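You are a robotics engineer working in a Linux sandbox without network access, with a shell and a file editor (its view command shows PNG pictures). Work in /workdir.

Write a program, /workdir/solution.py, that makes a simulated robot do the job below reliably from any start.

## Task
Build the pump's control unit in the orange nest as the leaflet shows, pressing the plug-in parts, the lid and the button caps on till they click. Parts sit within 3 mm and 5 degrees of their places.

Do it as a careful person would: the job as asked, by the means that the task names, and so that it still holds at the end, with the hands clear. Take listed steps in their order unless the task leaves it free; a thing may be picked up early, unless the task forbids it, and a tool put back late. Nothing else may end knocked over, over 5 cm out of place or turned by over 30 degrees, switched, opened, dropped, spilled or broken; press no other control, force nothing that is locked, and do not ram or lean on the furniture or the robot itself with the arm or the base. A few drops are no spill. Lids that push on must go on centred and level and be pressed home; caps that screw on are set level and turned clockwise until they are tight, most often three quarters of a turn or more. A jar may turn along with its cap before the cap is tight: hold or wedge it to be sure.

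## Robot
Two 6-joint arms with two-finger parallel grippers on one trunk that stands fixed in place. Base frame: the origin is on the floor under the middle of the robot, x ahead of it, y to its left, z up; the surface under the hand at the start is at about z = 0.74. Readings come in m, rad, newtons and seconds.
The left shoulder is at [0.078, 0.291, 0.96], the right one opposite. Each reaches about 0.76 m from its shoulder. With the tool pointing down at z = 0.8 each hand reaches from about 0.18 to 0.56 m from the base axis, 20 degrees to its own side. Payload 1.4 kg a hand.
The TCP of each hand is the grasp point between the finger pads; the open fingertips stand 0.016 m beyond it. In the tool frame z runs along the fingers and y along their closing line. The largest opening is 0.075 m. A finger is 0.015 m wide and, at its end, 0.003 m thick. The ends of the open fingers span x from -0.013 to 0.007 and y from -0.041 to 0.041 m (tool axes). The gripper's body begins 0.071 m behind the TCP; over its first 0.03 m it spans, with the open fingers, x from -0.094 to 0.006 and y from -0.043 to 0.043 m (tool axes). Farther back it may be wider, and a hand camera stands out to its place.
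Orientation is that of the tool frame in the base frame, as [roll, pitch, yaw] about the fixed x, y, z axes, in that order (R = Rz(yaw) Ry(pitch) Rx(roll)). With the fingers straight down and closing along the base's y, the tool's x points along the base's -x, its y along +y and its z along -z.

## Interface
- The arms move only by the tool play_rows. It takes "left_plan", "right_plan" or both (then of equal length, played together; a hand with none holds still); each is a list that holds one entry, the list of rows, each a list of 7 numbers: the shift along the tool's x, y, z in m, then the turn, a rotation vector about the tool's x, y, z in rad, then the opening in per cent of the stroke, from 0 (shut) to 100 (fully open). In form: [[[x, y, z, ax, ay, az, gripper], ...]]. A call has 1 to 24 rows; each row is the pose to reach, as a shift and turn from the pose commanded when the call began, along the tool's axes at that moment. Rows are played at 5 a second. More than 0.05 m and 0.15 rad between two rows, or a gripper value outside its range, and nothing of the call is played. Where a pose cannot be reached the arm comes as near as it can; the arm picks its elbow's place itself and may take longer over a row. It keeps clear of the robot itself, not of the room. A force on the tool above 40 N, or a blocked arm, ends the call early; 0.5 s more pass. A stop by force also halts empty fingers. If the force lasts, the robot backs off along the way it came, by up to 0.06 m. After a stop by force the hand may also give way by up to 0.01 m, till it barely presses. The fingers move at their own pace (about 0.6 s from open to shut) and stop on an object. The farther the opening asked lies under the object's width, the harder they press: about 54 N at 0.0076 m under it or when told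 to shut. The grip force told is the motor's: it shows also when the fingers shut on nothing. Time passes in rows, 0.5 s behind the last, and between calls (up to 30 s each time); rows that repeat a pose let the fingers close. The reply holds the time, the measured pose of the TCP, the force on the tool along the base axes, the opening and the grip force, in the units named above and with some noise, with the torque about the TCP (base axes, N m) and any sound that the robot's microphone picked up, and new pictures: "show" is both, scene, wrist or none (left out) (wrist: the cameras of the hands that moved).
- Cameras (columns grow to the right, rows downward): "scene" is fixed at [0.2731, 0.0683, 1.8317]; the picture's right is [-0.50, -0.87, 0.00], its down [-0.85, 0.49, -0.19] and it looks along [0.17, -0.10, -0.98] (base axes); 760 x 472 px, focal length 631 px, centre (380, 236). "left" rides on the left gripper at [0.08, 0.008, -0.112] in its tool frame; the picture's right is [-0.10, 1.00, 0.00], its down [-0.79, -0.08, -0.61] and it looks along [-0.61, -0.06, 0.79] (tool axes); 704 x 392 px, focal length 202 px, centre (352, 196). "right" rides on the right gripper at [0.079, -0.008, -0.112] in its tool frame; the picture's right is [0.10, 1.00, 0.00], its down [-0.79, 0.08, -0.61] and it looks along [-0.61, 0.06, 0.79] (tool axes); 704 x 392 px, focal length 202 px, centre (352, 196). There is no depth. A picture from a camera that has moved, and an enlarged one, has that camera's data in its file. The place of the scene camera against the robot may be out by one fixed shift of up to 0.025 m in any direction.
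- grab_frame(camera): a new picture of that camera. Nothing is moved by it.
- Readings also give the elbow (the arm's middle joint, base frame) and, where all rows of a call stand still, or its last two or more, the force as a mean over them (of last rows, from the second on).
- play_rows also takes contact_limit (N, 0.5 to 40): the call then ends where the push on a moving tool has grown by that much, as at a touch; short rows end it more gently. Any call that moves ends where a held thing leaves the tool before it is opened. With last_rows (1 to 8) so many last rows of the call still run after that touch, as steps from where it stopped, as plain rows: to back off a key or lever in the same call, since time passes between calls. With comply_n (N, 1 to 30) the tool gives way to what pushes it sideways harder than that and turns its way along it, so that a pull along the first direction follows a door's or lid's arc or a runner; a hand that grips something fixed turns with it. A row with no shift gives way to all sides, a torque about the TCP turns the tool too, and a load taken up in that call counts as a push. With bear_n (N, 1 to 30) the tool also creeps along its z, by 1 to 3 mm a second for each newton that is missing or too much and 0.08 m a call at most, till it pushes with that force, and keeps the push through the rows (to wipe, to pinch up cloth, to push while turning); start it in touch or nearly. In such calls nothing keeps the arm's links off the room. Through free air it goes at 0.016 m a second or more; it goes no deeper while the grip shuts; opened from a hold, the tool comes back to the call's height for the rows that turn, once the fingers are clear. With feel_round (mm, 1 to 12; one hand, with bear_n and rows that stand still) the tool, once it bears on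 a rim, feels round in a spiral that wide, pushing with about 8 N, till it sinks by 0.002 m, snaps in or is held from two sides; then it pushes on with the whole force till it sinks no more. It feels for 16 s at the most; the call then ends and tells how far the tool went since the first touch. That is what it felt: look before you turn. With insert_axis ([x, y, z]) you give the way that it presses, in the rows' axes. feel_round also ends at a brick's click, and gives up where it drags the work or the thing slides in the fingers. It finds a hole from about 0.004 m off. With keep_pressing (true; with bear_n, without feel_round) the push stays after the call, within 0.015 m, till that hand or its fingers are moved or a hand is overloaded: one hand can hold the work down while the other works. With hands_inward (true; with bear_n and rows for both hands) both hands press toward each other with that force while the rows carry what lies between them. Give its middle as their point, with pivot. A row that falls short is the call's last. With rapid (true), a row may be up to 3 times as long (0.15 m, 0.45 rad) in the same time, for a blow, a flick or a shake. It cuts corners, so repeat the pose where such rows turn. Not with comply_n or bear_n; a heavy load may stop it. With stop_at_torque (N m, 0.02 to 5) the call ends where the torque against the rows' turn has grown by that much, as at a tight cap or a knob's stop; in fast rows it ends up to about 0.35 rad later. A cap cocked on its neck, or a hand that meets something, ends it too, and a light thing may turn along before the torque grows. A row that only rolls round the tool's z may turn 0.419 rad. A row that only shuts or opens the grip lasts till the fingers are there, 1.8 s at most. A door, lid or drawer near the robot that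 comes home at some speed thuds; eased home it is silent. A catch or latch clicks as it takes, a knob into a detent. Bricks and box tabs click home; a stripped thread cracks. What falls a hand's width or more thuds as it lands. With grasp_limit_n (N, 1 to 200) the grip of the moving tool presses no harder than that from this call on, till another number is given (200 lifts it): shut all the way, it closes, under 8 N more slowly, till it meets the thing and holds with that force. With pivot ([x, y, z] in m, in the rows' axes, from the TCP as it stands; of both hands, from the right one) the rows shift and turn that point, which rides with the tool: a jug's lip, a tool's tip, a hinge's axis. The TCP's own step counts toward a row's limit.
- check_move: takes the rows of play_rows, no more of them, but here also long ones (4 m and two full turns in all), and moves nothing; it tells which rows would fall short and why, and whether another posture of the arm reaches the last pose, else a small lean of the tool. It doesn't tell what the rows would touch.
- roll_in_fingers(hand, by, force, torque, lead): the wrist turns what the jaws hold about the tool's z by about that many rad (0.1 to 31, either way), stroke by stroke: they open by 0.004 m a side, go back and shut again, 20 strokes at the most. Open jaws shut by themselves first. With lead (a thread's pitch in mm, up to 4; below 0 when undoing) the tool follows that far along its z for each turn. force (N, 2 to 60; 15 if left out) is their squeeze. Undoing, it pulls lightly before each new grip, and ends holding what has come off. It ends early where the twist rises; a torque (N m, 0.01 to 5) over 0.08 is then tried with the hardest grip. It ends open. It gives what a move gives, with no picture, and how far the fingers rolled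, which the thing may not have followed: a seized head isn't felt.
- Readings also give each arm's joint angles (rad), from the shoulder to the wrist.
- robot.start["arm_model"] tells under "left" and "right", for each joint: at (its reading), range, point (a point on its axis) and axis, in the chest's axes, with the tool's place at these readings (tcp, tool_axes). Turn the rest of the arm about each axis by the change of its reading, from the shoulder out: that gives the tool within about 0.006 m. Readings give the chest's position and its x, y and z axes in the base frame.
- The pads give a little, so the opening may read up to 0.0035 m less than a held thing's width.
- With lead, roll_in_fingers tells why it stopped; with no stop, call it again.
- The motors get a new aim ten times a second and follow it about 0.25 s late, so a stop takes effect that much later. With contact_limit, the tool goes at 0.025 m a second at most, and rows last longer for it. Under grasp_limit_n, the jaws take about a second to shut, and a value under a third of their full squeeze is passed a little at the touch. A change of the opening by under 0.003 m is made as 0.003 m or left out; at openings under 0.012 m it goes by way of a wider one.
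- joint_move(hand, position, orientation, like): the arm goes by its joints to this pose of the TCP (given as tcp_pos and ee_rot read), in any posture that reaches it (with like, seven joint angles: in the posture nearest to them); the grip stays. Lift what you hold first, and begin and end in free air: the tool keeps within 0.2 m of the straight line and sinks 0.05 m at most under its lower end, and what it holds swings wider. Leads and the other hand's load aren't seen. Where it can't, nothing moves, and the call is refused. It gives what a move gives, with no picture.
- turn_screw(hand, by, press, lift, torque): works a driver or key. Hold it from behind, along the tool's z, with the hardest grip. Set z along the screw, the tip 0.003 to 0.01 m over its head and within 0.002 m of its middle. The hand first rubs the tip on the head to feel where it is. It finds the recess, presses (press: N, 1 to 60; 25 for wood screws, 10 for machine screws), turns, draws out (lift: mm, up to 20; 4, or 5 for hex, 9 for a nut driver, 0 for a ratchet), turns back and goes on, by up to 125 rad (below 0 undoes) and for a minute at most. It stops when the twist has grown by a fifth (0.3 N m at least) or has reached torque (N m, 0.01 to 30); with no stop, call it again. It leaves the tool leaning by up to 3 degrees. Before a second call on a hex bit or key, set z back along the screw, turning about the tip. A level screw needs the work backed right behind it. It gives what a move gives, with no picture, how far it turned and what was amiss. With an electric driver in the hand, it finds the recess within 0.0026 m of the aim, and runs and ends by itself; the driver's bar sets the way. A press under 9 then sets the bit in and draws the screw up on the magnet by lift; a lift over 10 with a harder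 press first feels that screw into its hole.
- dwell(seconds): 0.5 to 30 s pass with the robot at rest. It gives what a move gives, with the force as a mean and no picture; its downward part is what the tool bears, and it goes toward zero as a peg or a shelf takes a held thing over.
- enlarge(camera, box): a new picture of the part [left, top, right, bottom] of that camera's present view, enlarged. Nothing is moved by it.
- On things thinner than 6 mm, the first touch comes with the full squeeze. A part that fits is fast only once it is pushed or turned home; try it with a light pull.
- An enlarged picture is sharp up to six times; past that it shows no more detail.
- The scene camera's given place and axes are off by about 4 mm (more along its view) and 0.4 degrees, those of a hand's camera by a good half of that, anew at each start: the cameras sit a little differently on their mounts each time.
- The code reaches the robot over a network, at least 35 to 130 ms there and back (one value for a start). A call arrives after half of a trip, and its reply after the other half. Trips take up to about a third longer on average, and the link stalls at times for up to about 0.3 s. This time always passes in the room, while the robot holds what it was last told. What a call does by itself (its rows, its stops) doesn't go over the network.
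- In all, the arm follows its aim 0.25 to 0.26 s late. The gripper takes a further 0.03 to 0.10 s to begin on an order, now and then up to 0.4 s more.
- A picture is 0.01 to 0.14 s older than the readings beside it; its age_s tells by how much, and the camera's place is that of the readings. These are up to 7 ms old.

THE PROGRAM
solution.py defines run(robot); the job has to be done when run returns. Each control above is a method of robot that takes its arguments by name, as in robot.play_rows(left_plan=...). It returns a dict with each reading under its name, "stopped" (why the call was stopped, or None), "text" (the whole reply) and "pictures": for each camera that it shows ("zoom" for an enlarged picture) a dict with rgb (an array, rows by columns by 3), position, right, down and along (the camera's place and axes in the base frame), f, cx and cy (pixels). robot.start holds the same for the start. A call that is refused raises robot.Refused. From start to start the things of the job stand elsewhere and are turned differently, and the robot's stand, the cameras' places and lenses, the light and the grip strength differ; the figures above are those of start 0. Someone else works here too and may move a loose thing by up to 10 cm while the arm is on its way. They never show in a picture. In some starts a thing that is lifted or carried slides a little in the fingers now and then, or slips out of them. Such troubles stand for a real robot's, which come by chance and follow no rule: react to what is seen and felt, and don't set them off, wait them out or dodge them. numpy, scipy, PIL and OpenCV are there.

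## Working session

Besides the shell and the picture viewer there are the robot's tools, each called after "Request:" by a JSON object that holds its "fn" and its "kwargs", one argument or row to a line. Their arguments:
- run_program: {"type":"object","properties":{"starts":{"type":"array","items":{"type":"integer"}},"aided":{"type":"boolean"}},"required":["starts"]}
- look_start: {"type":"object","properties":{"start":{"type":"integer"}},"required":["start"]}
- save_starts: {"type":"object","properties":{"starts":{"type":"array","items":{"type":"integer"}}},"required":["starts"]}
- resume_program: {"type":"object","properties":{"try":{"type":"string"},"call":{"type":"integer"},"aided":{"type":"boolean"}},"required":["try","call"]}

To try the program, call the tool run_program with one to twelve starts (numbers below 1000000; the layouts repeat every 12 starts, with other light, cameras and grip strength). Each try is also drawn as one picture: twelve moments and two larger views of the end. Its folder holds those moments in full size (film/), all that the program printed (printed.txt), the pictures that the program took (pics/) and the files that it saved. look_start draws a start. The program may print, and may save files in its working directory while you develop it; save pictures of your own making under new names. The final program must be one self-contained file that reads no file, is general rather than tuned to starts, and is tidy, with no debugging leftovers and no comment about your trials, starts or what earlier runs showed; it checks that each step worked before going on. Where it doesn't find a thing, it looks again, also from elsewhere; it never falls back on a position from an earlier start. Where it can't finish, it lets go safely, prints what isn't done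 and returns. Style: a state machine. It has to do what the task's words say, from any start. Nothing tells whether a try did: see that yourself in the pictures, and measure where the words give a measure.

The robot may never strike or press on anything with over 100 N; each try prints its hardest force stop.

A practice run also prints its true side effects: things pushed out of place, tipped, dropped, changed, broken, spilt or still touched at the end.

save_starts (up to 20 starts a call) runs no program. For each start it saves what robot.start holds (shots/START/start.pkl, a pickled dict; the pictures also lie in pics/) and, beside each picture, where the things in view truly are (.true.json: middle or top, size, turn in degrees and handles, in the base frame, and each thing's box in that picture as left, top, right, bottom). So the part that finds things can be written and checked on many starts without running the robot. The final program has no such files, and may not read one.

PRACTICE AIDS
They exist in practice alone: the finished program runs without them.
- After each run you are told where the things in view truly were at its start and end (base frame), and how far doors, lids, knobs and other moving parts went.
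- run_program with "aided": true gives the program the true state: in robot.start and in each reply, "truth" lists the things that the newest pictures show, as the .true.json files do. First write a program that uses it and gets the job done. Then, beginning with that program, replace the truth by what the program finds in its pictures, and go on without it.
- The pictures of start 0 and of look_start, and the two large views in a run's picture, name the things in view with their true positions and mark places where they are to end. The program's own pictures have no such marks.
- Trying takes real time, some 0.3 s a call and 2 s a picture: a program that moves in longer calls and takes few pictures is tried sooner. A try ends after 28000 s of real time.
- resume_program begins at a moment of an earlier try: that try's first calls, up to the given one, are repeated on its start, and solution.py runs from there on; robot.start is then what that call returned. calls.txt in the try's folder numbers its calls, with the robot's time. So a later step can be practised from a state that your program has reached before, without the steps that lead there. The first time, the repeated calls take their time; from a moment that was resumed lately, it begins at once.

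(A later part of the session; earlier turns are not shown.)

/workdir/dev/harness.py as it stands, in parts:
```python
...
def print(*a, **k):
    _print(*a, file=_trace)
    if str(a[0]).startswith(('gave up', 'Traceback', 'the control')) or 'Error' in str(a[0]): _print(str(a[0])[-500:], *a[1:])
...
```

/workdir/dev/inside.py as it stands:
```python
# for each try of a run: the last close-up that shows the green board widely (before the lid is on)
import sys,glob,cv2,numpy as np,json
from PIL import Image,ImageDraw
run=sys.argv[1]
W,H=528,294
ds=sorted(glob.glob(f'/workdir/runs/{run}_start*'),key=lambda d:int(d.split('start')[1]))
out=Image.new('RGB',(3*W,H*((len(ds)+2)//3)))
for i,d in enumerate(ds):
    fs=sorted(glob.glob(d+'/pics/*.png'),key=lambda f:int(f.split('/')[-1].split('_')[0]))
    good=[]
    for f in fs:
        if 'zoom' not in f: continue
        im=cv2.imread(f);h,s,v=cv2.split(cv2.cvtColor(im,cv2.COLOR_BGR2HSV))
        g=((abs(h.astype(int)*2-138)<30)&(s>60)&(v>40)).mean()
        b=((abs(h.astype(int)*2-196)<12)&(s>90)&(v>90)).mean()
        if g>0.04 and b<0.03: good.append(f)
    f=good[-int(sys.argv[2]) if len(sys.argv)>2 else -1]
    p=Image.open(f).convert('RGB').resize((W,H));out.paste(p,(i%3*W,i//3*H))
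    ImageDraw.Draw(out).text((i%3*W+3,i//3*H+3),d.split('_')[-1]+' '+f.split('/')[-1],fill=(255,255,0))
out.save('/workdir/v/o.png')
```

Request:
{"fn": "run_program", "kwargs": {
  "starts": [108,109,110,111,112,113,114,115,116,117,118,119],
  "aided": false
}}

```text
start 108: the program ran to its end; ended at 1515 s after 753 calls; force stops 0; side effects: none; picture: runs/036_start108/film.png
truly, at the start (base frame, m): black case middle [0.447, 0.318, 0.75], turned -103.0 degrees; heat sink middle [0.633, 0.463, 0.756], turned 100.0 degrees; circuit board middle [0.631, 0.285, 0.754], turned -40.0 degrees; capacitor middle [0.387, 0.017, 0.75], turned -155.0 degrees; relay middle [0.475, -0.042, 0.746], turned -124.0 degrees; fuse carrier middle [0.74, -0.192, 0.746], turned 107.0 degrees; number display middle [0.419, -0.114, 0.749], turned 140.0 degrees; blue lid middle [0.607, -0.127, 0.763], turned 64.0 degrees; red button cap middle [0.33, 0.02, 0.746], turned -21.0 degrees; yellow button cap middle [0.638, 0.036, 0.746], turned 165.0 degrees; white button cap middle [0.425, -0.252, 0.746], turned -120.0 degrees; white button cap middle [0.447, -0.31, 0.746], turned -106.0 degrees
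truly, at the end (base frame, m): black case middle [0.519, 0.1, 0.758], turned -90.0 degrees; heat sink middle [0.519, 0.152, 0.768], turned -90.0 degrees; circuit board middle [0.519, 0.09, 0.771], turned -90.0 degrees; fuse carrier middle [0.531, 0.054, 0.768], turned -90.0 degrees; number display middle [0.547, 0.102, 0.776], turned 90.0 degrees; blue lid middle [0.528, 0.1, 0.785], turned -90.0 degrees; red button cap middle [0.499, 0.145, 0.804], turned -109.0 degrees; yellow button cap middle [0.499, 0.115, 0.804], turned 1.0 degrees; white button cap middle [0.5, 0.055, 0.804], turned 97.0 degrees; white button cap middle [0.5, 0.085, 0.804], turned 137.0 degrees
the case is in place
the heat sink is in place
the board is in place
the capacitor is in place and has clicked
the relay is in place and has clicked
the fuse carrier is in place and has clicked
the display is in place and has clicked
the lid is in place and has clicked
the red cap is in place and has clicked
the yellow cap is in place and has clicked
the first white cap is in place and has clicked
the second white cap is in place and has clicked
the control unit is built

start 109: the program ran to its end; ended at 1553 s after 771 calls; force stops 0; side effects: none; picture: runs/036_start109/film.png
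truly, at the start (base frame, m): black case middle [0.549, 0.215, 0.75], turned -170.0 degrees; heat sink middle [0.674, 0.196, 0.756], turned -16.0 degrees; circuit board middle [0.578, 0.409, 0.754], turned -115.0 degrees; capacitor middle [0.382, 0.187, 0.75], turned -39.0 degrees; relay middle [0.38, -0.017, 0.746], turned -121.0 degrees; fuse carrier middle [0.574, -0.42, 0.746], turned -159.0 degrees; number display middle [0.329, -0.338, 0.749], turned 9.0 degrees; blue lid middle [0.618, -0.184, 0.763], turned 42.0 degrees; red button cap middle [0.332, 0.022, 0.746], turned -146.0 degrees; yellow button cap middle [0.327, -0.088, 0.746], turned 179.0 degrees; white button cap middle [0.401, -0.106, 0.746], turned -23.0 degrees; white button cap middle [0.511, -0.408, 0.746], turned -164.0 degrees
truly, at the end (base frame, m): black case middle [0.519, 0.05, 0.758], turned -90.0 degrees; number display middle [0.547, 0.052, 0.776], turned -90.0 degrees; blue lid middle [0.528, 0.05, 0.785], turned -90.0 degrees; red button cap middle [0.499, 0.095, 0.804], turned 71.0 degrees; yellow button cap middle [0.499, 0.065, 0.804], turned -136.0 degrees; white button cap middle [0.5, 0.005, 0.804], turned 26.0 degrees; white button cap middle [0.499, 0.035, 0.804], turned -136.0 degrees
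the case is in place
move interrupted: stopped in row 7 (left hand): the held thing left the tool; the commanded pose is now the measured one
the heat sink is in place
the board is in place
move interrupted: stopped in row 9 (left hand): the held thing left the tool; the commanded pose is now the measured one
the capacitor is in place and has clicked
the relay is in place and has clicked
move interrupted: stopped in row 12 (right hand): the held thing left the tool; the commanded pose is now the measured one
the fuse carrier is in place and has clicked
the display is in place and has clicked
the lid is in place and has clicked
the red cap is in place and has clicked
the yellow cap is in place and has clicked
the first white cap is in place and has clicked
the second white cap is in place and has clicked
the control unit is built

start 110: the program ran to its end; ended at 1488 s after 731 calls; force stops 0; side effects: none; picture: runs/036_start110/film.png
truly, at the start (base frame, m): black case middle [0.371, 0.178, 0.75], turned 32.0 degrees; heat sink middle [0.604, 0.143, 0.756], turned 25.0 degrees; circuit board middle [0.568, 0.247, 0.754], turned -165.0 degrees; capacitor middle [0.306, -0.282, 0.75], turned 76.0 degrees; relay middle [0.361, -0.397, 0.746], turned 145.0 degrees; fuse carrier middle [0.439, -0.438, 0.746], turned -12.0 degrees; number display middle [0.239, -0.108, 0.749], turned -114.0 degrees; blue lid middle [0.584, -0.218, 0.763], turned 105.0 degrees; red button cap middle [0.607, -0.456, 0.746], turned -14.0 degrees; yellow button cap middle [0.456, -0.261, 0.746], turned 115.0 degrees; white button cap middle [0.262, -0.201, 0.746], turned -171.0 degrees; white button cap middle [0.342, -0.138, 0.746], turned 176.0 degrees
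truly, at the end (base frame, m): black case middle [0.52, 0.0, 0.758], turned -90.0 degrees; circuit board middle [0.52, -0.01, 0.771], turned -90.0 degrees; capacitor middle [0.493, -0.043, 0.774], turned -58.0 degrees; fuse carrier middle [0.532, -0.045, 0.768], turned 89.0 degrees; number display middle [0.547, 0.003, 0.776], turned 90.0 degrees; blue lid middle [0.529, 0.0, 0.785], turned -90.0 degrees; red button cap middle [0.5, 0.045, 0.804], turned 37.0 degrees; yellow button cap middle [0.5, 0.015, 0.804], turned 126.0 degrees; white button cap middle [0.5, -0.015, 0.804], turned -172.0 degrees; white button cap middle [0.5, -0.045, 0.804], turned 165.0 degrees
the case is in place
the heat sink is in place
the board is in place
move interrupted: stopped in row 4 (right hand): the held thing left the tool; the commanded pose is now the measured one
the capacitor is in place and has clicked
move interrupted: stopped in row 6 (right hand): the held thing left the tool; the commanded pose is now the measured one
the relay is in place and has clicked
the fuse carrier is in place and has clicked
the display is in place and has clicked
the lid is in place and has clicked
the red cap is in place and has clicked
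the yellow cap is in place and has clicked
the first white cap is in place and has clicked
the second white cap is in place and has clicked
the control unit is built

start 111: the program ran to its end; ended at 1473 s after 738 calls; force stops 0; side effects: none; picture: runs/036_start111/film.png
truly, at the start (base frame, m): black case middle [0.29, 0.307, 0.75], turned -119.0 degrees; heat sink middle [0.477, 0.483, 0.756], turned 155.0 degrees; circuit board middle [0.569, 0.283, 0.754], turned 19.0 degrees; capacitor middle [0.632, -0.285, 0.75], turned -42.0 degrees; relay middle [0.475, -0.034, 0.746], turned 90.0 degrees; fuse carrier middle [0.438, -0.117, 0.746], turned 101.0 degrees; number display middle [0.35, -0.125, 0.749], turned -70.0 degrees; blue lid middle [0.608, -0.159, 0.763], turned -88.0 degrees; red button cap middle [0.405, 0.037, 0.746], turned -48.0 degrees; yellow button cap middle [0.467, -0.226, 0.746], turned -51.0 degrees; white button cap middle [0.591, -0.411, 0.746], turned -83.0 degrees; white button cap middle [0.518, -0.258, 0.746], turned 23.0 degrees
truly, at the end (base frame, m): black case middle [0.519, 0.1, 0.758], turned -90.0 degrees; heat sink middle [0.519, 0.153, 0.768], turned 90.0 degrees; circuit board middle [0.519, 0.09, 0.771], turned -90.0 degrees; capacitor middle [0.492, 0.057, 0.774], turned -76.0 degrees; fuse carrier middle [0.531, 0.055, 0.768], turned -90.0 degrees; number display middle [0.547, 0.103, 0.776], turned -90.0 degrees; blue lid middle [0.528, 0.101, 0.785], turned -90.0 degrees; red button cap middle [0.499, 0.145, 0.804], turned 151.0 degrees; yellow button cap middle [0.499, 0.115, 0.804], turned -88.0 degrees; white button cap middle [0.5, 0.085, 0.804], turned 153.0 degrees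; white button cap middle [0.5, 0.055, 0.804], turned 129.0 degrees
the case is in place
the heat sink is in place
the board is in place
move interrupted: a pose was out of reach
the capacitor is in place and has clicked
the relay is in place and has clicked
the fuse carrier is in place and has clicked
the display is in place and has clicked
the lid is in place and has clicked
the red cap is in place and has clicked
the yellow cap is in place and has clicked
the first white cap is in place and has clicked
the second white cap is in place and has clicked
the control unit is built

start 112: the program ran to its end; ended at 1749 s after 851 calls; force stops 0; side effects: none; picture: runs/036_start112/film.png
truly, at the start (base frame, m): black case middle [0.313, 0.242, 0.75], turned 16.0 degrees; heat sink middle [0.606, 0.239, 0.756], turned 101.0 degrees; circuit board middle [0.629, 0.467, 0.754], turned 95.0 degrees; capacitor middle [0.646, 0.102, 0.75], turned -117.0 degrees; relay middle [0.518, -0.284, 0.746], turned 47.0 degrees; fuse carrier middle [0.354, -0.149, 0.746], turned 55.0 degrees; number display middle [0.409, -0.018, 0.749], turned -68.0 degrees; blue lid middle [0.558, -0.066, 0.763], turned 18.0 degrees; red button cap middle [0.292, -0.01, 0.746], turned 137.0 degrees; yellow button cap middle [0.496, -0.384, 0.746], turned -41.0 degrees; white button cap middle [0.735, -0.16, 0.746], turned 19.0 degrees; white button cap middle [0.497, -0.239, 0.746], turned 20.0 degrees
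truly, at the end (base frame, m): black case middle [0.519, 0.1, 0.758], turned -90.0 degrees; number display middle [0.548, 0.103, 0.776], turned 90.0 degrees; blue lid middle [0.528, 0.1, 0.785], turned -90.0 degrees; red button cap middle [0.499, 0.145, 0.804], turned -19.0 degrees; yellow button cap middle [0.499, 0.115, 0.804], turned -52.0 degrees; white button cap middle [0.499, 0.055, 0.804], turned -114.0 degrees; white button cap middle [0.499, 0.085, 0.804], turned -93.0 degrees
the case is in place
the heat sink is in place
the board is in place
the capacitor is in place and has clicked
the relay is in place and has clicked
the fuse carrier is in place and has clicked
the display is in place and has clicked
the lid is in place and has clicked
the red cap is in place and has clicked
the yellow cap is in place and has clicked
the first white cap is in place and has clicked
the second white cap is in place and has clicked
the control unit is built

start 113: the program ran to its end; ended at 1717 s after 846 calls; force stops 0; side effects: none; picture: runs/036_start113/film.png
truly, at the start (base frame, m): black case middle [0.485, 0.345, 0.75], turned 168.0 degrees; heat sink middle [0.422, 0.526, 0.756], turned -145.0 degrees; circuit board middle [0.68, 0.417, 0.754], turned 141.0 degrees; capacitor middle [0.425, 0.113, 0.75], turned -40.0 degrees; relay middle [0.445, 0.221, 0.746], turned 117.0 degrees; fuse carrier middle [0.439, 0.172, 0.746], turned -154.0 degrees; number display middle [0.525, -0.04, 0.749], turned 82.0 degrees; blue lid middle [0.656, -0.074, 0.763], turned 102.0 degrees; red button cap middle [0.442, -0.119, 0.746], turned -63.0 degrees; yellow button cap middle [0.456, -0.009, 0.746], turned 18.0 degrees; white button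 cap middle [0.344, -0.01, 0.746], turned 46.0 degrees; white button cap middle [0.361, 0.039, 0.746], turned -175.0 degrees
truly, at the end (base frame, m): black case middle [0.569, 0.15, 0.758], turned -90.0 degrees; circuit board middle [0.569, 0.14, 0.771], turned -90.0 degrees; number display middle [0.597, 0.152, 0.776], turned -90.0 degrees; blue lid middle [0.578, 0.15, 0.785], turned -90.0 degrees; red button cap middle [0.549, 0.195, 0.804], turned -96.0 degrees; yellow button cap middle [0.549, 0.165, 0.804], turned -114.0 degrees; white button cap middle [0.549, 0.135, 0.804], turned 50.0 degrees; white button cap middle [0.549, 0.105, 0.804], turned -67.0 degrees
the case is in place
the heat sink is in place
the board is in place
the capacitor is in place and has clicked
the relay is in place and has clicked
the fuse carrier is in place and has clicked
the display is in place and has clicked
the lid is in place and has clicked
the red cap is in place and has clicked
the yellow cap is in place and has clicked
the first white cap is in place and has clicked
the second white cap is in place and has clicked
the control unit is built

start 114: the program ran to its end; ended at 1266 s after 649 calls; force stops 0; side effects: none; picture: runs/036_start114/film.png
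truly, at the start (base frame, m): black case middle [0.389, 0.128, 0.75], turned -90.0 degrees; heat sink middle [0.636, 0.168, 0.756], turned -37.0 degrees; circuit board middle [0.417, 0.311, 0.754], turned 92.0 degrees; capacitor middle [0.4, -0.212, 0.75], turned 158.0 degrees; relay middle [0.272, -0.147, 0.746], turned -78.0 degrees; fuse carrier middle [0.314, -0.298, 0.746], turned -95.0 degrees; number display middle [0.371, -0.062, 0.749], turned 85.0 degrees; blue lid middle [0.567, -0.269, 0.763], turned -41.0 degrees; red button cap middle [0.639, -0.076, 0.746], turned 81.0 degrees; yellow button cap middle [0.413, -0.424, 0.746], turned -145.0 degrees; white button cap middle [0.533, -0.387, 0.746], turned -179.0 degrees; white button cap middle [0.597, -0.456, 0.746], turned 150.0 degrees
truly, at the end (base frame, m): black case middle [0.519, -0.05, 0.758], turned -90.0 degrees; heat sink middle [0.52, 0.002, 0.768], turned -90.0 degrees; circuit board middle [0.52, -0.06, 0.771], turned -90.0 degrees; capacitor middle [0.493, -0.093, 0.774], turned 47.0 degrees; relay middle [0.486, -0.035, 0.771], turned 90.0 degrees; number display middle [0.548, -0.047, 0.776], turned 90.0 degrees; blue lid middle [0.528, -0.05, 0.785], turned -90.0 degrees; red button cap middle [0.5, -0.005, 0.804], turned 23.0 degrees; yellow button cap middle [0.5, -0.035, 0.804], turned -103.0 degrees; white button cap middle [0.499, -0.065, 0.804], turned 26.0 degrees; white button cap middle [0.499, -0.095, 0.804], turned 119.0 degrees
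the case is in place
the heat sink is in place
the board is in place
the capacitor is in place and has clicked
the relay is in place and has clicked
the fuse carrier is in place and has clicked
the display is in place and has clicked
the lid is in place and has clicked
the red cap is in place and has clicked
the yellow cap is in place and has clicked
the first white cap is in place and has clicked
the second white cap is in place and has clicked
the control unit is built

start 115: the program ran to its end; ended at 1441 s after 718 calls; force stops 0; side effects: none; picture: runs/036_start115/film.png
truly, at the start (base frame, m): black case middle [0.497, 0.311, 0.75], turned 96.0 degrees; heat sink middle [0.301, 0.311, 0.756], turned 91.0 degrees; circuit board middle [0.624, 0.289, 0.754], turned 0.0 degrees; capacitor middle [0.311, -0.112, 0.75], turned -100.0 degrees; relay middle [0.449, -0.224, 0.746], turned 165.0 degrees; fuse carrier middle [0.632, 0.062, 0.746], turned 67.0 degrees; number display middle [0.693, -0.021, 0.749], turned 49.0 degrees; blue lid middle [0.579, -0.097, 0.763], turned -113.0 degrees; red button cap middle [0.522, -0.229, 0.746], turned -72.0 degrees; yellow button cap middle [0.583, -0.296, 0.746], turned -58.0 degrees; white button cap middle [0.365, 0.105, 0.746], turned 120.0 degrees; white button cap middle [0.449, -0.078, 0.746], turned 34.0 degrees
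truly, at the end (base frame, m): black case middle [0.519, 0.1, 0.758], turned -90.0 degrees; circuit board middle [0.519, 0.09, 0.771], turned -90.0 degrees; fuse carrier middle [0.532, 0.055, 0.768], turned 91.0 degrees; number display middle [0.547, 0.103, 0.776], turned -90.0 degrees; blue lid middle [0.528, 0.101, 0.785], turned -90.0 degrees; red button cap middle [0.499, 0.145, 0.804], turned 110.0 degrees; yellow button cap middle [0.499, 0.115, 0.804], turned -146.0 degrees; white button cap middle [0.5, 0.085, 0.804], turned -12.0 degrees; white button cap middle [0.5, 0.055, 0.804], turned 31.0 degrees
the case is in place
the heat sink is in place
the board is in place
the capacitor is in place and has clicked
the relay is in place and has clicked
the fuse carrier is in place and has clicked
the display is in place and has clicked
the lid is in place and has clicked
the red cap is in place and has clicked
the yellow cap is in place and has clicked
the first white cap is in place and has clicked
the second white cap is in place and has clicked
the control unit is built

start 116: the program ran to its end; ended at 1913 s after 938 calls; force stops 0; side effects: none; picture: runs/036_start116/film.png
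truly, at the start (base frame, m): black case middle [0.412, 0.295, 0.75], turned -25.0 degrees; heat sink middle [0.537, 0.438, 0.756], turned 140.0 degrees; circuit board middle [0.661, 0.224, 0.754], turned 15.0 degrees; capacitor middle [0.397, -0.113, 0.75], turned 143.0 degrees; relay middle [0.399, -0.023, 0.746], turned 44.0 degrees; fuse carrier middle [0.371, -0.247, 0.746], turned 122.0 degrees; number display middle [0.69, -0.335, 0.749], turned 149.0 degrees; blue lid middle [0.595, -0.152, 0.763], turned 173.0 degrees; red button cap middle [0.454, -0.352, 0.746], turned 93.0 degrees; yellow button cap middle [0.537, -0.407, 0.746], turned 90.0 degrees; white button cap middle [0.319, -0.23, 0.746], turned 63.0 degrees; white button cap middle [0.46, -0.09, 0.746], turned -110.0 degrees
truly, at the end (base frame, m): black case middle [0.569, 0.05, 0.758], turned -90.0 degrees; number display middle [0.597, 0.053, 0.776], turned -91.0 degrees; blue lid middle [0.578, 0.05, 0.785], turned -90.0 degrees; red button cap middle [0.55, 0.096, 0.804], turned -78.0 degrees; yellow button cap middle [0.55, 0.066, 0.804], turned 25.0 degrees; white button cap middle [0.549, 0.036, 0.804], turned 62.0 degrees; white button cap middle [0.549, 0.006, 0.804], turned -64.0 degrees
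the case is in place
move interrupted: stopped in row 7 (left hand): the held thing left the tool; the commanded pose is now the measured one
move interrupted: stopped in row 5 (left hand): the held thing left the tool; the commanded pose is now the measured one
the heat sink is in place
the board is in place
the capacitor is in place and has clicked
the relay is in place and has clicked
move interrupted: stopped in row 12 (right hand): the held thing left the tool; the commanded pose is now the measured one
the fuse carrier is in place and has clicked
the display is in place and has clicked
the lid is in place and has clicked
the red cap is in place and has clicked
move interrupted: stopped in row 8 (left hand): the held thing left the tool; the commanded pose is now the measured one
the yellow cap is in place and has clicked
the first white cap is in place and has clicked
the second white cap is in place and has clicked
the control unit is built

start 117: the program ran to its end; ended at 1572 s after 799 calls; force stops 0; side effects: none; picture: runs/036_start117/film.png
truly, at the start (base frame, m): black case middle [0.457, 0.551, 0.75], turned 80.0 degrees; heat sink middle [0.285, 0.307, 0.756], turned -34.0 degrees; circuit board middle [0.607, 0.391, 0.754], turned 83.0 degrees; capacitor middle [0.438, 0.265, 0.75], turned -99.0 degrees; relay middle [0.498, -0.304, 0.746], turned -123.0 degrees; fuse carrier middle [0.252, -0.145, 0.746], turned -73.0 degrees; number display middle [0.656, -0.126, 0.749], turned 97.0 degrees; blue lid middle [0.555, -0.068, 0.763], turned 95.0 degrees; red button cap middle [0.435, -0.127, 0.746], turned -32.0 degrees; yellow button cap middle [0.73, -0.163, 0.746], turned -20.0 degrees; white button cap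 middle [0.53, -0.219, 0.746], turned -4.0 degrees; white button cap middle [0.649, 0.092, 0.746], turned 85.0 degrees
truly, at the end (base frame, m): black case middle [0.519, 0.15, 0.758], turned -90.0 degrees; heat sink middle [0.519, 0.203, 0.768], turned -90.0 degrees; circuit board middle [0.519, 0.14, 0.771], turned -90.0 degrees; capacitor middle [0.492, 0.106, 0.774], turned 98.0 degrees; number display middle [0.547, 0.152, 0.776], turned 90.0 degrees; blue lid middle [0.528, 0.15, 0.785], turned -90.0 degrees; red button cap middle [0.499, 0.195, 0.804], turned -78.0 degrees; yellow button cap middle [0.499, 0.165, 0.804], turned -121.0 degrees; white button cap middle [0.5, 0.135, 0.804], turned 88.0 degrees; white button cap middle [0.5, 0.105, 0.804], turned -15.0 degrees
the case is in place
the heat sink is in place
the board is in place
move interrupted: stopped in row 5 (left hand): the held thing left the tool; the commanded pose is now the measured one
the capacitor is in place and has clicked
the relay is in place and has clicked
the fuse carrier is in place and has clicked
move interrupted: stopped in row 18 (right hand): the held thing left the tool; the commanded pose is now the measured one
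the display is in place and has clicked
the lid is in place and has clicked
the red cap is in place and has clicked
the yellow cap is in place and has clicked
move interrupted: stopped in row 8 (right hand): the held thing left the tool; the commanded pose is now the measured one
the first white cap is in place and has clicked
the second white cap is in place and has clicked
the control unit is built

start 118: the program ran to its end; ended at 1588 s after 793 calls; force stops 0; side effects: none; picture: runs/036_start118/film.png
truly, at the start (base frame, m): black case middle [0.273, 0.223, 0.75], turned -58.0 degrees; heat sink middle [0.625, 0.314, 0.756], turned 114.0 degrees; circuit board middle [0.477, 0.449, 0.754], turned -172.0 degrees; capacitor middle [0.682, 0.116, 0.75], turned -162.0 degrees; relay middle [0.254, 0.014, 0.746], turned 167.0 degrees; fuse carrier middle [0.361, -0.1, 0.746], turned -77.0 degrees; number display middle [0.4, -0.042, 0.749], turned 8.0 degrees; blue lid middle [0.628, -0.172, 0.763], turned 99.0 degrees; red button cap middle [0.457, -0.154, 0.746], turned -152.0 degrees; yellow button cap middle [0.557, -0.377, 0.746], turned 148.0 degrees; white button cap middle [0.504, -0.074, 0.746], turned 106.0 degrees; white button cap middle [0.639, 0.036, 0.746], turned 42.0 degrees
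truly, at the end (base frame, m): black case middle [0.519, 0.1, 0.758], turned -90.0 degrees; heat sink middle [0.519, 0.153, 0.768], turned 90.0 degrees; capacitor middle [0.492, 0.056, 0.774], turned -175.0 degrees; relay middle [0.485, 0.114, 0.771], turned 90.0 degrees; number display middle [0.547, 0.102, 0.776], turned -90.0 degrees; blue lid middle [0.528, 0.1, 0.785], turned -90.0 degrees; red button cap middle [0.499, 0.145, 0.804], turned -71.0 degrees; yellow button cap middle [0.499, 0.115, 0.804], turned -69.0 degrees; white button cap middle [0.5, 0.085, 0.804], turned -147.0 degrees; white button cap middle [0.5, 0.055, 0.804], turned 28.0 degrees
the case is in place
the heat sink is in place
the board is in place
the capacitor is in place and has clicked
the relay is in place and has clicked
the fuse carrier is in place and has clicked
the display is in place and has clicked
the lid is in place and has clicked
the red cap is in place and has clicked
the yellow cap is in place and has clicked
the first white cap is in place and has clicked
the second white cap is in place and has clicked
the control unit is built

start 119: the program ran to its end; ended at 1457 s after 712 calls; force stops 0; side effects: none; picture: runs/036_start119/film.png
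truly, at the start (base frame, m): black case middle [0.527, 0.455, 0.75], turned -52.0 degrees; heat sink middle [0.61, 0.318, 0.756], turned -8.0 degrees; circuit board middle [0.65, 0.116, 0.754], turned -98.0 degrees; capacitor middle [0.364, 0.148, 0.75], turned 91.0 degrees; relay middle [0.343, 0.014, 0.746], turned 51.0 degrees; fuse carrier middle [0.559, -0.23, 0.746], turned 128.0 degrees; number display middle [0.411, -0.037, 0.749], turned 118.0 degrees; blue lid middle [0.626, -0.04, 0.763], turned -87.0 degrees; red button cap middle [0.405, 0.052, 0.746], turned 90.0 degrees; yellow button cap middle [0.455, -0.185, 0.746], turned -147.0 degrees; white button cap middle [0.672, -0.148, 0.746], turned 144.0 degrees; white button cap middle [0.404, -0.107, 0.746], turned 97.0 degrees
truly, at the end (base frame, m): black case middle [0.519, 0.151, 0.758], turned -90.0 degrees; heat sink middle [0.52, 0.203, 0.768], turned -90.0 degrees; circuit board middle [0.52, 0.14, 0.771], turned -90.0 degrees; fuse carrier middle [0.531, 0.105, 0.768], turned 90.0 degrees; blue lid middle [0.528, 0.151, 0.785], turned -90.0 degrees; yellow button cap middle [0.499, 0.166, 0.804], turned -152.0 degrees; white button cap middle [0.5, 0.106, 0.804], turned 13.0 degrees; white button cap middle [0.499, 0.136, 0.804], turned 136.0 degrees
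the case is in place
the heat sink is in place
the board is in place
the capacitor is in place and has clicked
the relay is in place and has clicked
the fuse carrier is in place and has clicked
the display is in place and has clicked
the lid is in place and has clicked
the red cap is in place and has clicked
the yellow cap is in place and has clicked
the first white cap is in place and has clicked
the second white cap is in place and has clicked
the control unit is built
```

```bash
cd /workdir && python3 dev/inside.py 036 && cp v/o.png v/a.png && python3 - <<'E'
import glob
from PIL import Image,ImageDraw
W,H=528,294
ds=sorted(glob.glob('runs/036_start*'))
out=Image.new('RGB',(3*W,4*H))
for i,d in enumerate(ds):
    fs=sorted(glob.glob(d+'/pics/*_zoom.png'),key=lambda f:int(f.split('/')[-1].split('_')[0]))
    out.paste(Image.open(fs[-1]).convert('RGB').resize((W,H)),(i%3*W,i//3*H))
    ImageDraw.Draw(out).text((i%3*W+3,i//3*H+3),d.split('_')[-1]+' '+fs[-1].split('/')[-1],fill=(255,255,0))
out.save('v/b.png')
E
grep -c "left the tool" runs/036_*/printed.txt | tr '\n' ' '; cmp solution.py runs/036_start119/solution.py && echo same
```

```text
runs/036_start108/printed.txt:0 runs/036_start109/printed.txt:3 runs/036_start110/printed.txt:2 runs/036_start111/printed.txt:0 runs/036_start112/printed.txt:0 runs/036_start113/printed.txt:0 runs/036_start114/printed.txt:0 runs/036_start115/printed.txt:0 runs/036_start116/printed.txt:4 runs/036_start117/printed.txt:3 runs/036_start118/printed.txt:0 runs/036_start119/printed.txt:0 same
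```

View /workdir/v/a.png

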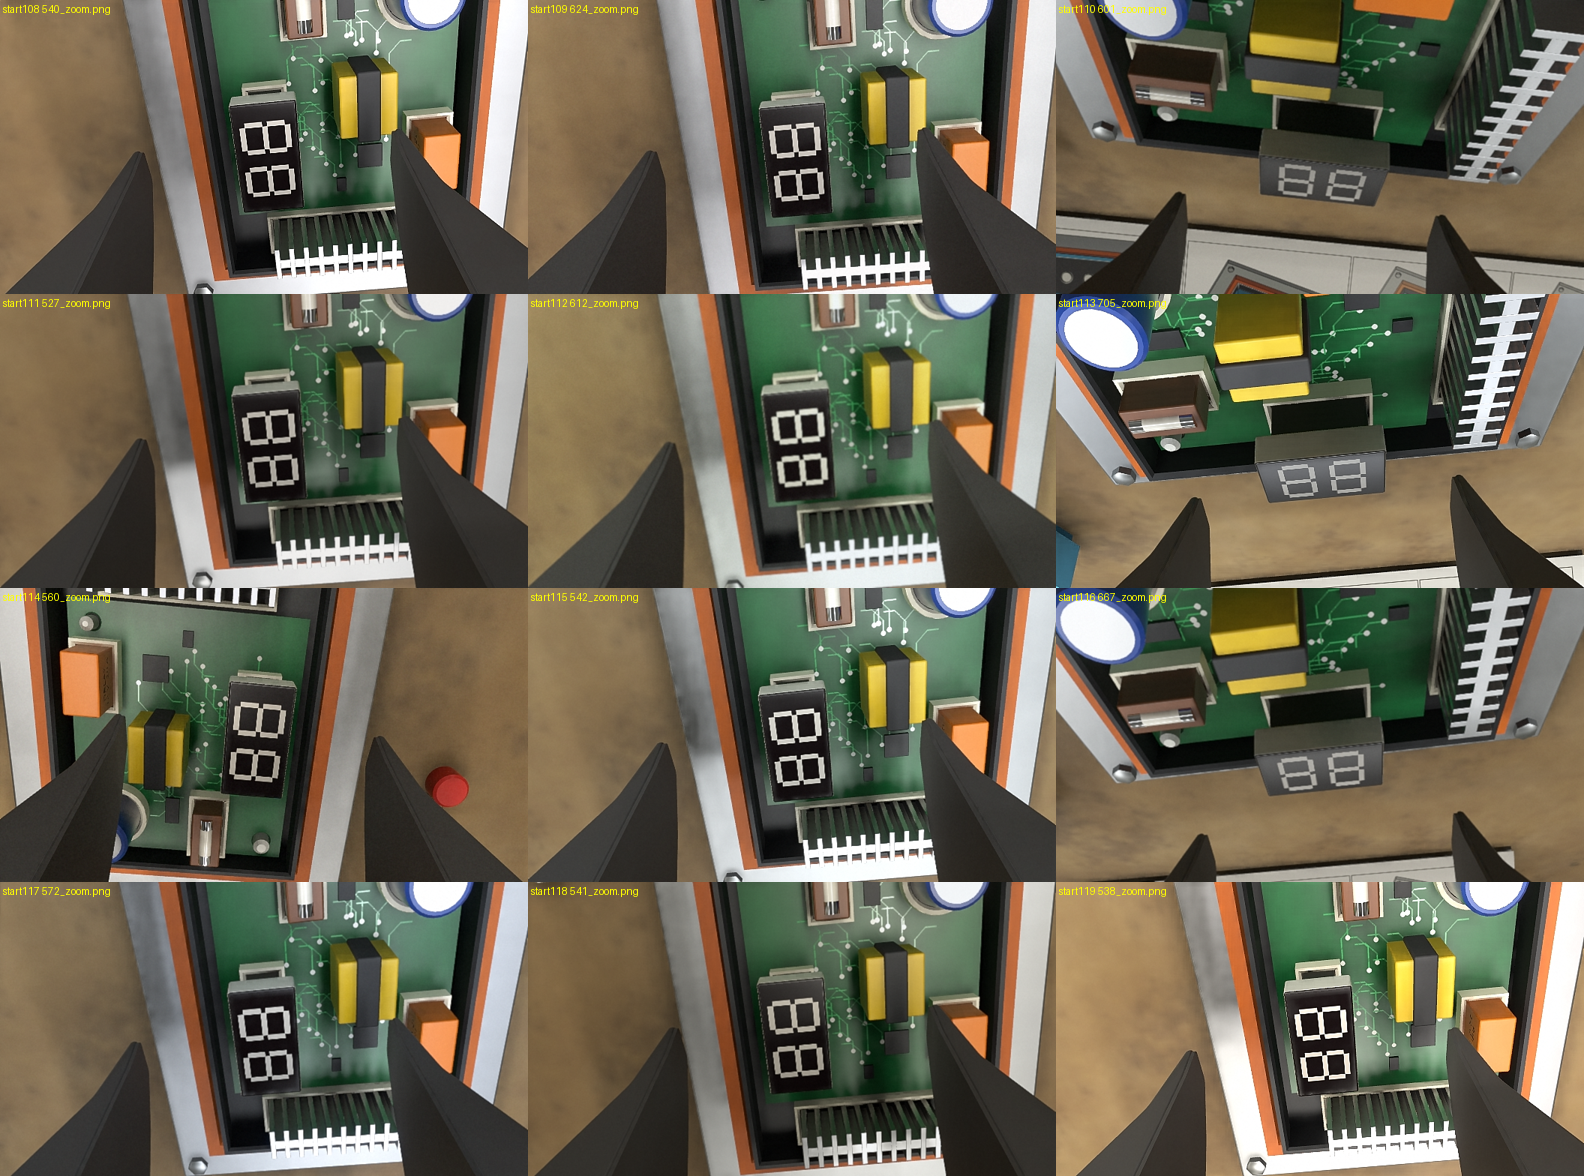

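View /workdir/v/b.png

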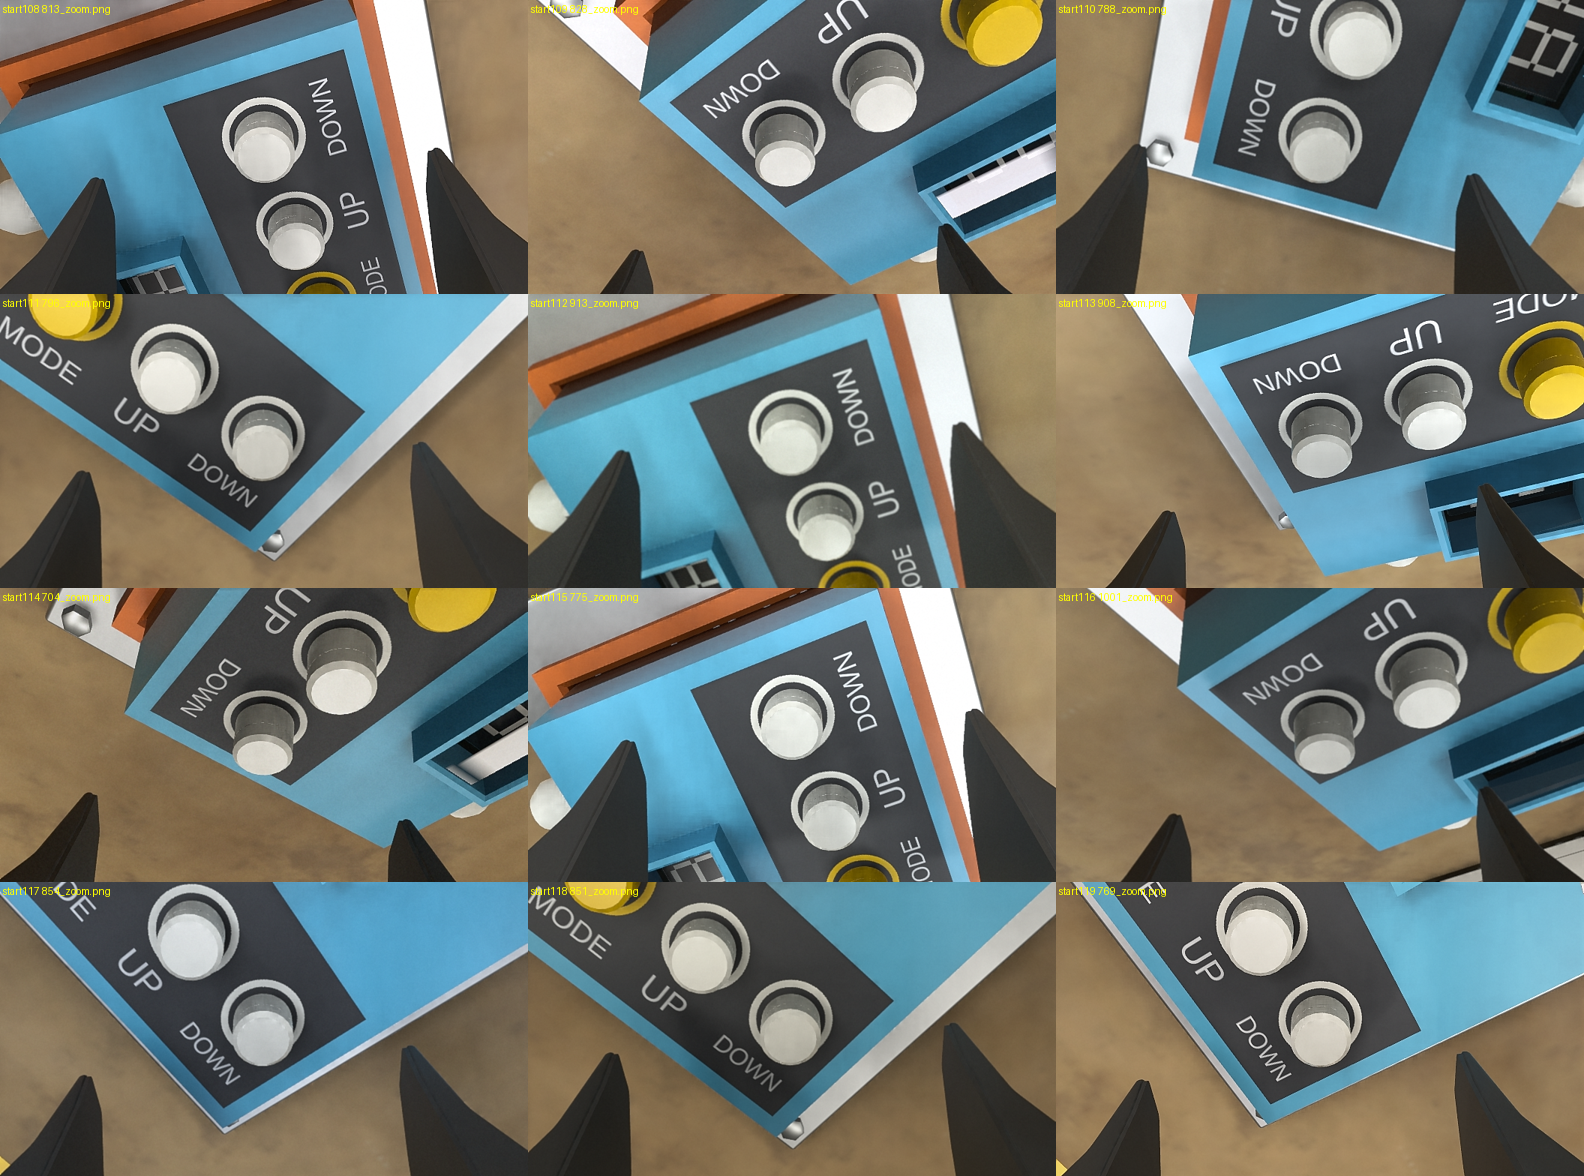

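```bash
cd /workdir && python3 - <<'E'
import glob,cv2,numpy as np
from PIL import Image,ImageDraw
fs=sorted(glob.glob('runs/036_start119/pics/*.png'),key=lambda f:int(f.split('/')[-1].split('_')[0]))
good=[]
for f in fs:
    h,s,v=cv2.split(cv2.cvtColor(cv2.imread(f),cv2.COLOR_BGR2HSV));h=h.astype(int)*2
    r=((np.minimum(h,360-h)<8)&(s>130)&(v>90)).mean(); b=((abs(h-196)<12)&(s>90)&(v>90)).mean()
    if r>0.002 and b>0.05: good.append(f)
W,H=528,294
out=Image.new('RGB',(2*W,2*H))
for i,f in enumerate(good[-3:]+[sorted(glob.glob('runs/036_start119/film/*'))[-1]]):
    out.paste(Image.open(f).convert('RGB').resize((W,H)),(i%2*W,i//2*H));ImageDraw.Draw(out).text((i%2*W+3,i//2*H+3),f.split('/')[-1],fill=(255,255,0))
out.save('v/o.png');print(len(fs),fs[-1],good[-3:])
E
sed -n 1,32p solution.py; grep -n "#" solution.py | grep -v "# ----" | cut -c1-170; grep -n -i "truth\|pickle\|open(\|np.load\|start [0-9]\|trial\|debug" solution.py; grep -n "print(" solution.py
```

```text
124 runs/036_start119/pics/769_zoom.png ['runs/036_start119/pics/674_zoom.png', 'runs/036_start119/pics/683_zoom.png', 'runs/036_start119/pics/725_zoom.png']
"""Builds the pump's control unit in the orange nest.

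The hand cameras find every part by fitting a model of its edges. Each arm first calibrates
itself on the nest. A planner chooses hand and grip, and sets a part down in between where it
has to be stood up, turned or handed over. A state machine (class Job) takes the parts in the
leaflet's order:

    prepare -> calibrate -> survey -> choose -> finish
    choose -> look -> look_for_top -> choose                     finding a part
    choose -> plan -> pick -> carry -> set_down -> choose        turning it or handing it over
    choose -> fetch -> pick -> carry -> put_aside -> look        bringing it within reach
    carry -> align -> insert -> release -> check -> choose       building it in
    check -> push_home -> check                                  if it hasn't clicked
    recover -> lost -> search_tops or survey                     if it has slipped or been moved
"""
import contextlib
import functools
import itertools
import math

import cv2
import numpy as np
from scipy.optimize import least_squares
from scipy.spatial.transform import Rotation

MM = 0.001
DEG = math.pi / 180
BENCH = 0.74
UP = np.array([0, 0, 1.0])


# ---------------------------------------------------------------- rigid motions
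94:# How faces look when they point up and when they point sideways.
386:# The leaflet's steps: name, kind, what it goes on, and where. x runs to the robot's right, y away from it.
408:# Hue, its tolerance (degrees) and the least saturation of the coloured parts.
755:# Joint angles: azimuth, shoulder, elbow, wrist pitch, wrist roll, spin.
904:        self.barred = np.zeros((0, 6))    # postures at which the robot would go no farther
1423:# Where to aim a part, attempt by attempt, in units of its play: along the way that it skids on a rim, and across.
1424:# Aimed a little short, it skids into its seat.
1442:        self.pose = None      # where it lies, once recognised
1443:        self.leads = []       # where it may lie, likeliest first
1444:        self.refuted = []     # where it was looked for in vain
1445:        self.place = None     # its pose in the nest's frame, once built in
1446:        self.faith = 0.0      # how sure we are which end of it is the top
1448:        self.vetted = False   # whether it is known to be within reach at its turn
1892:        # A small part stays flat on the pads; a large one may hang a little askew.
2133:        # Heights hardly show from steeply above, so a click speaks for the lower poses.
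1474:                print('move interrupted:', reason)
2144:            print(f'the {part.name} is in place' + part.clicked * ' and has clicked')
2183:        print('the control unit is built')
2193:        print(f'not done ({reason}):', ', '.join(name for name, part in self.parts.items() if part.place is None))
```

View /workdir/v/o.png

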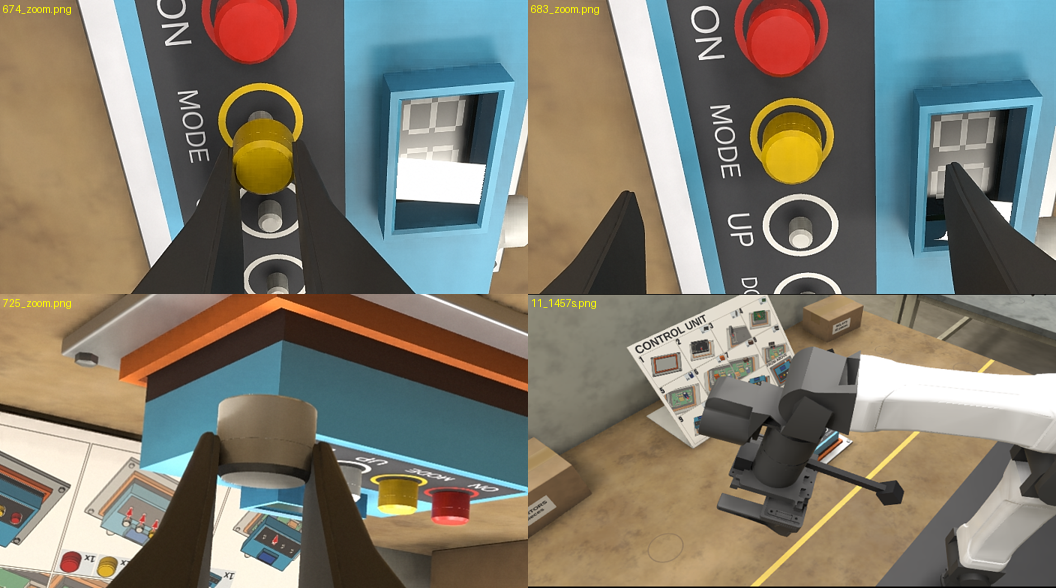

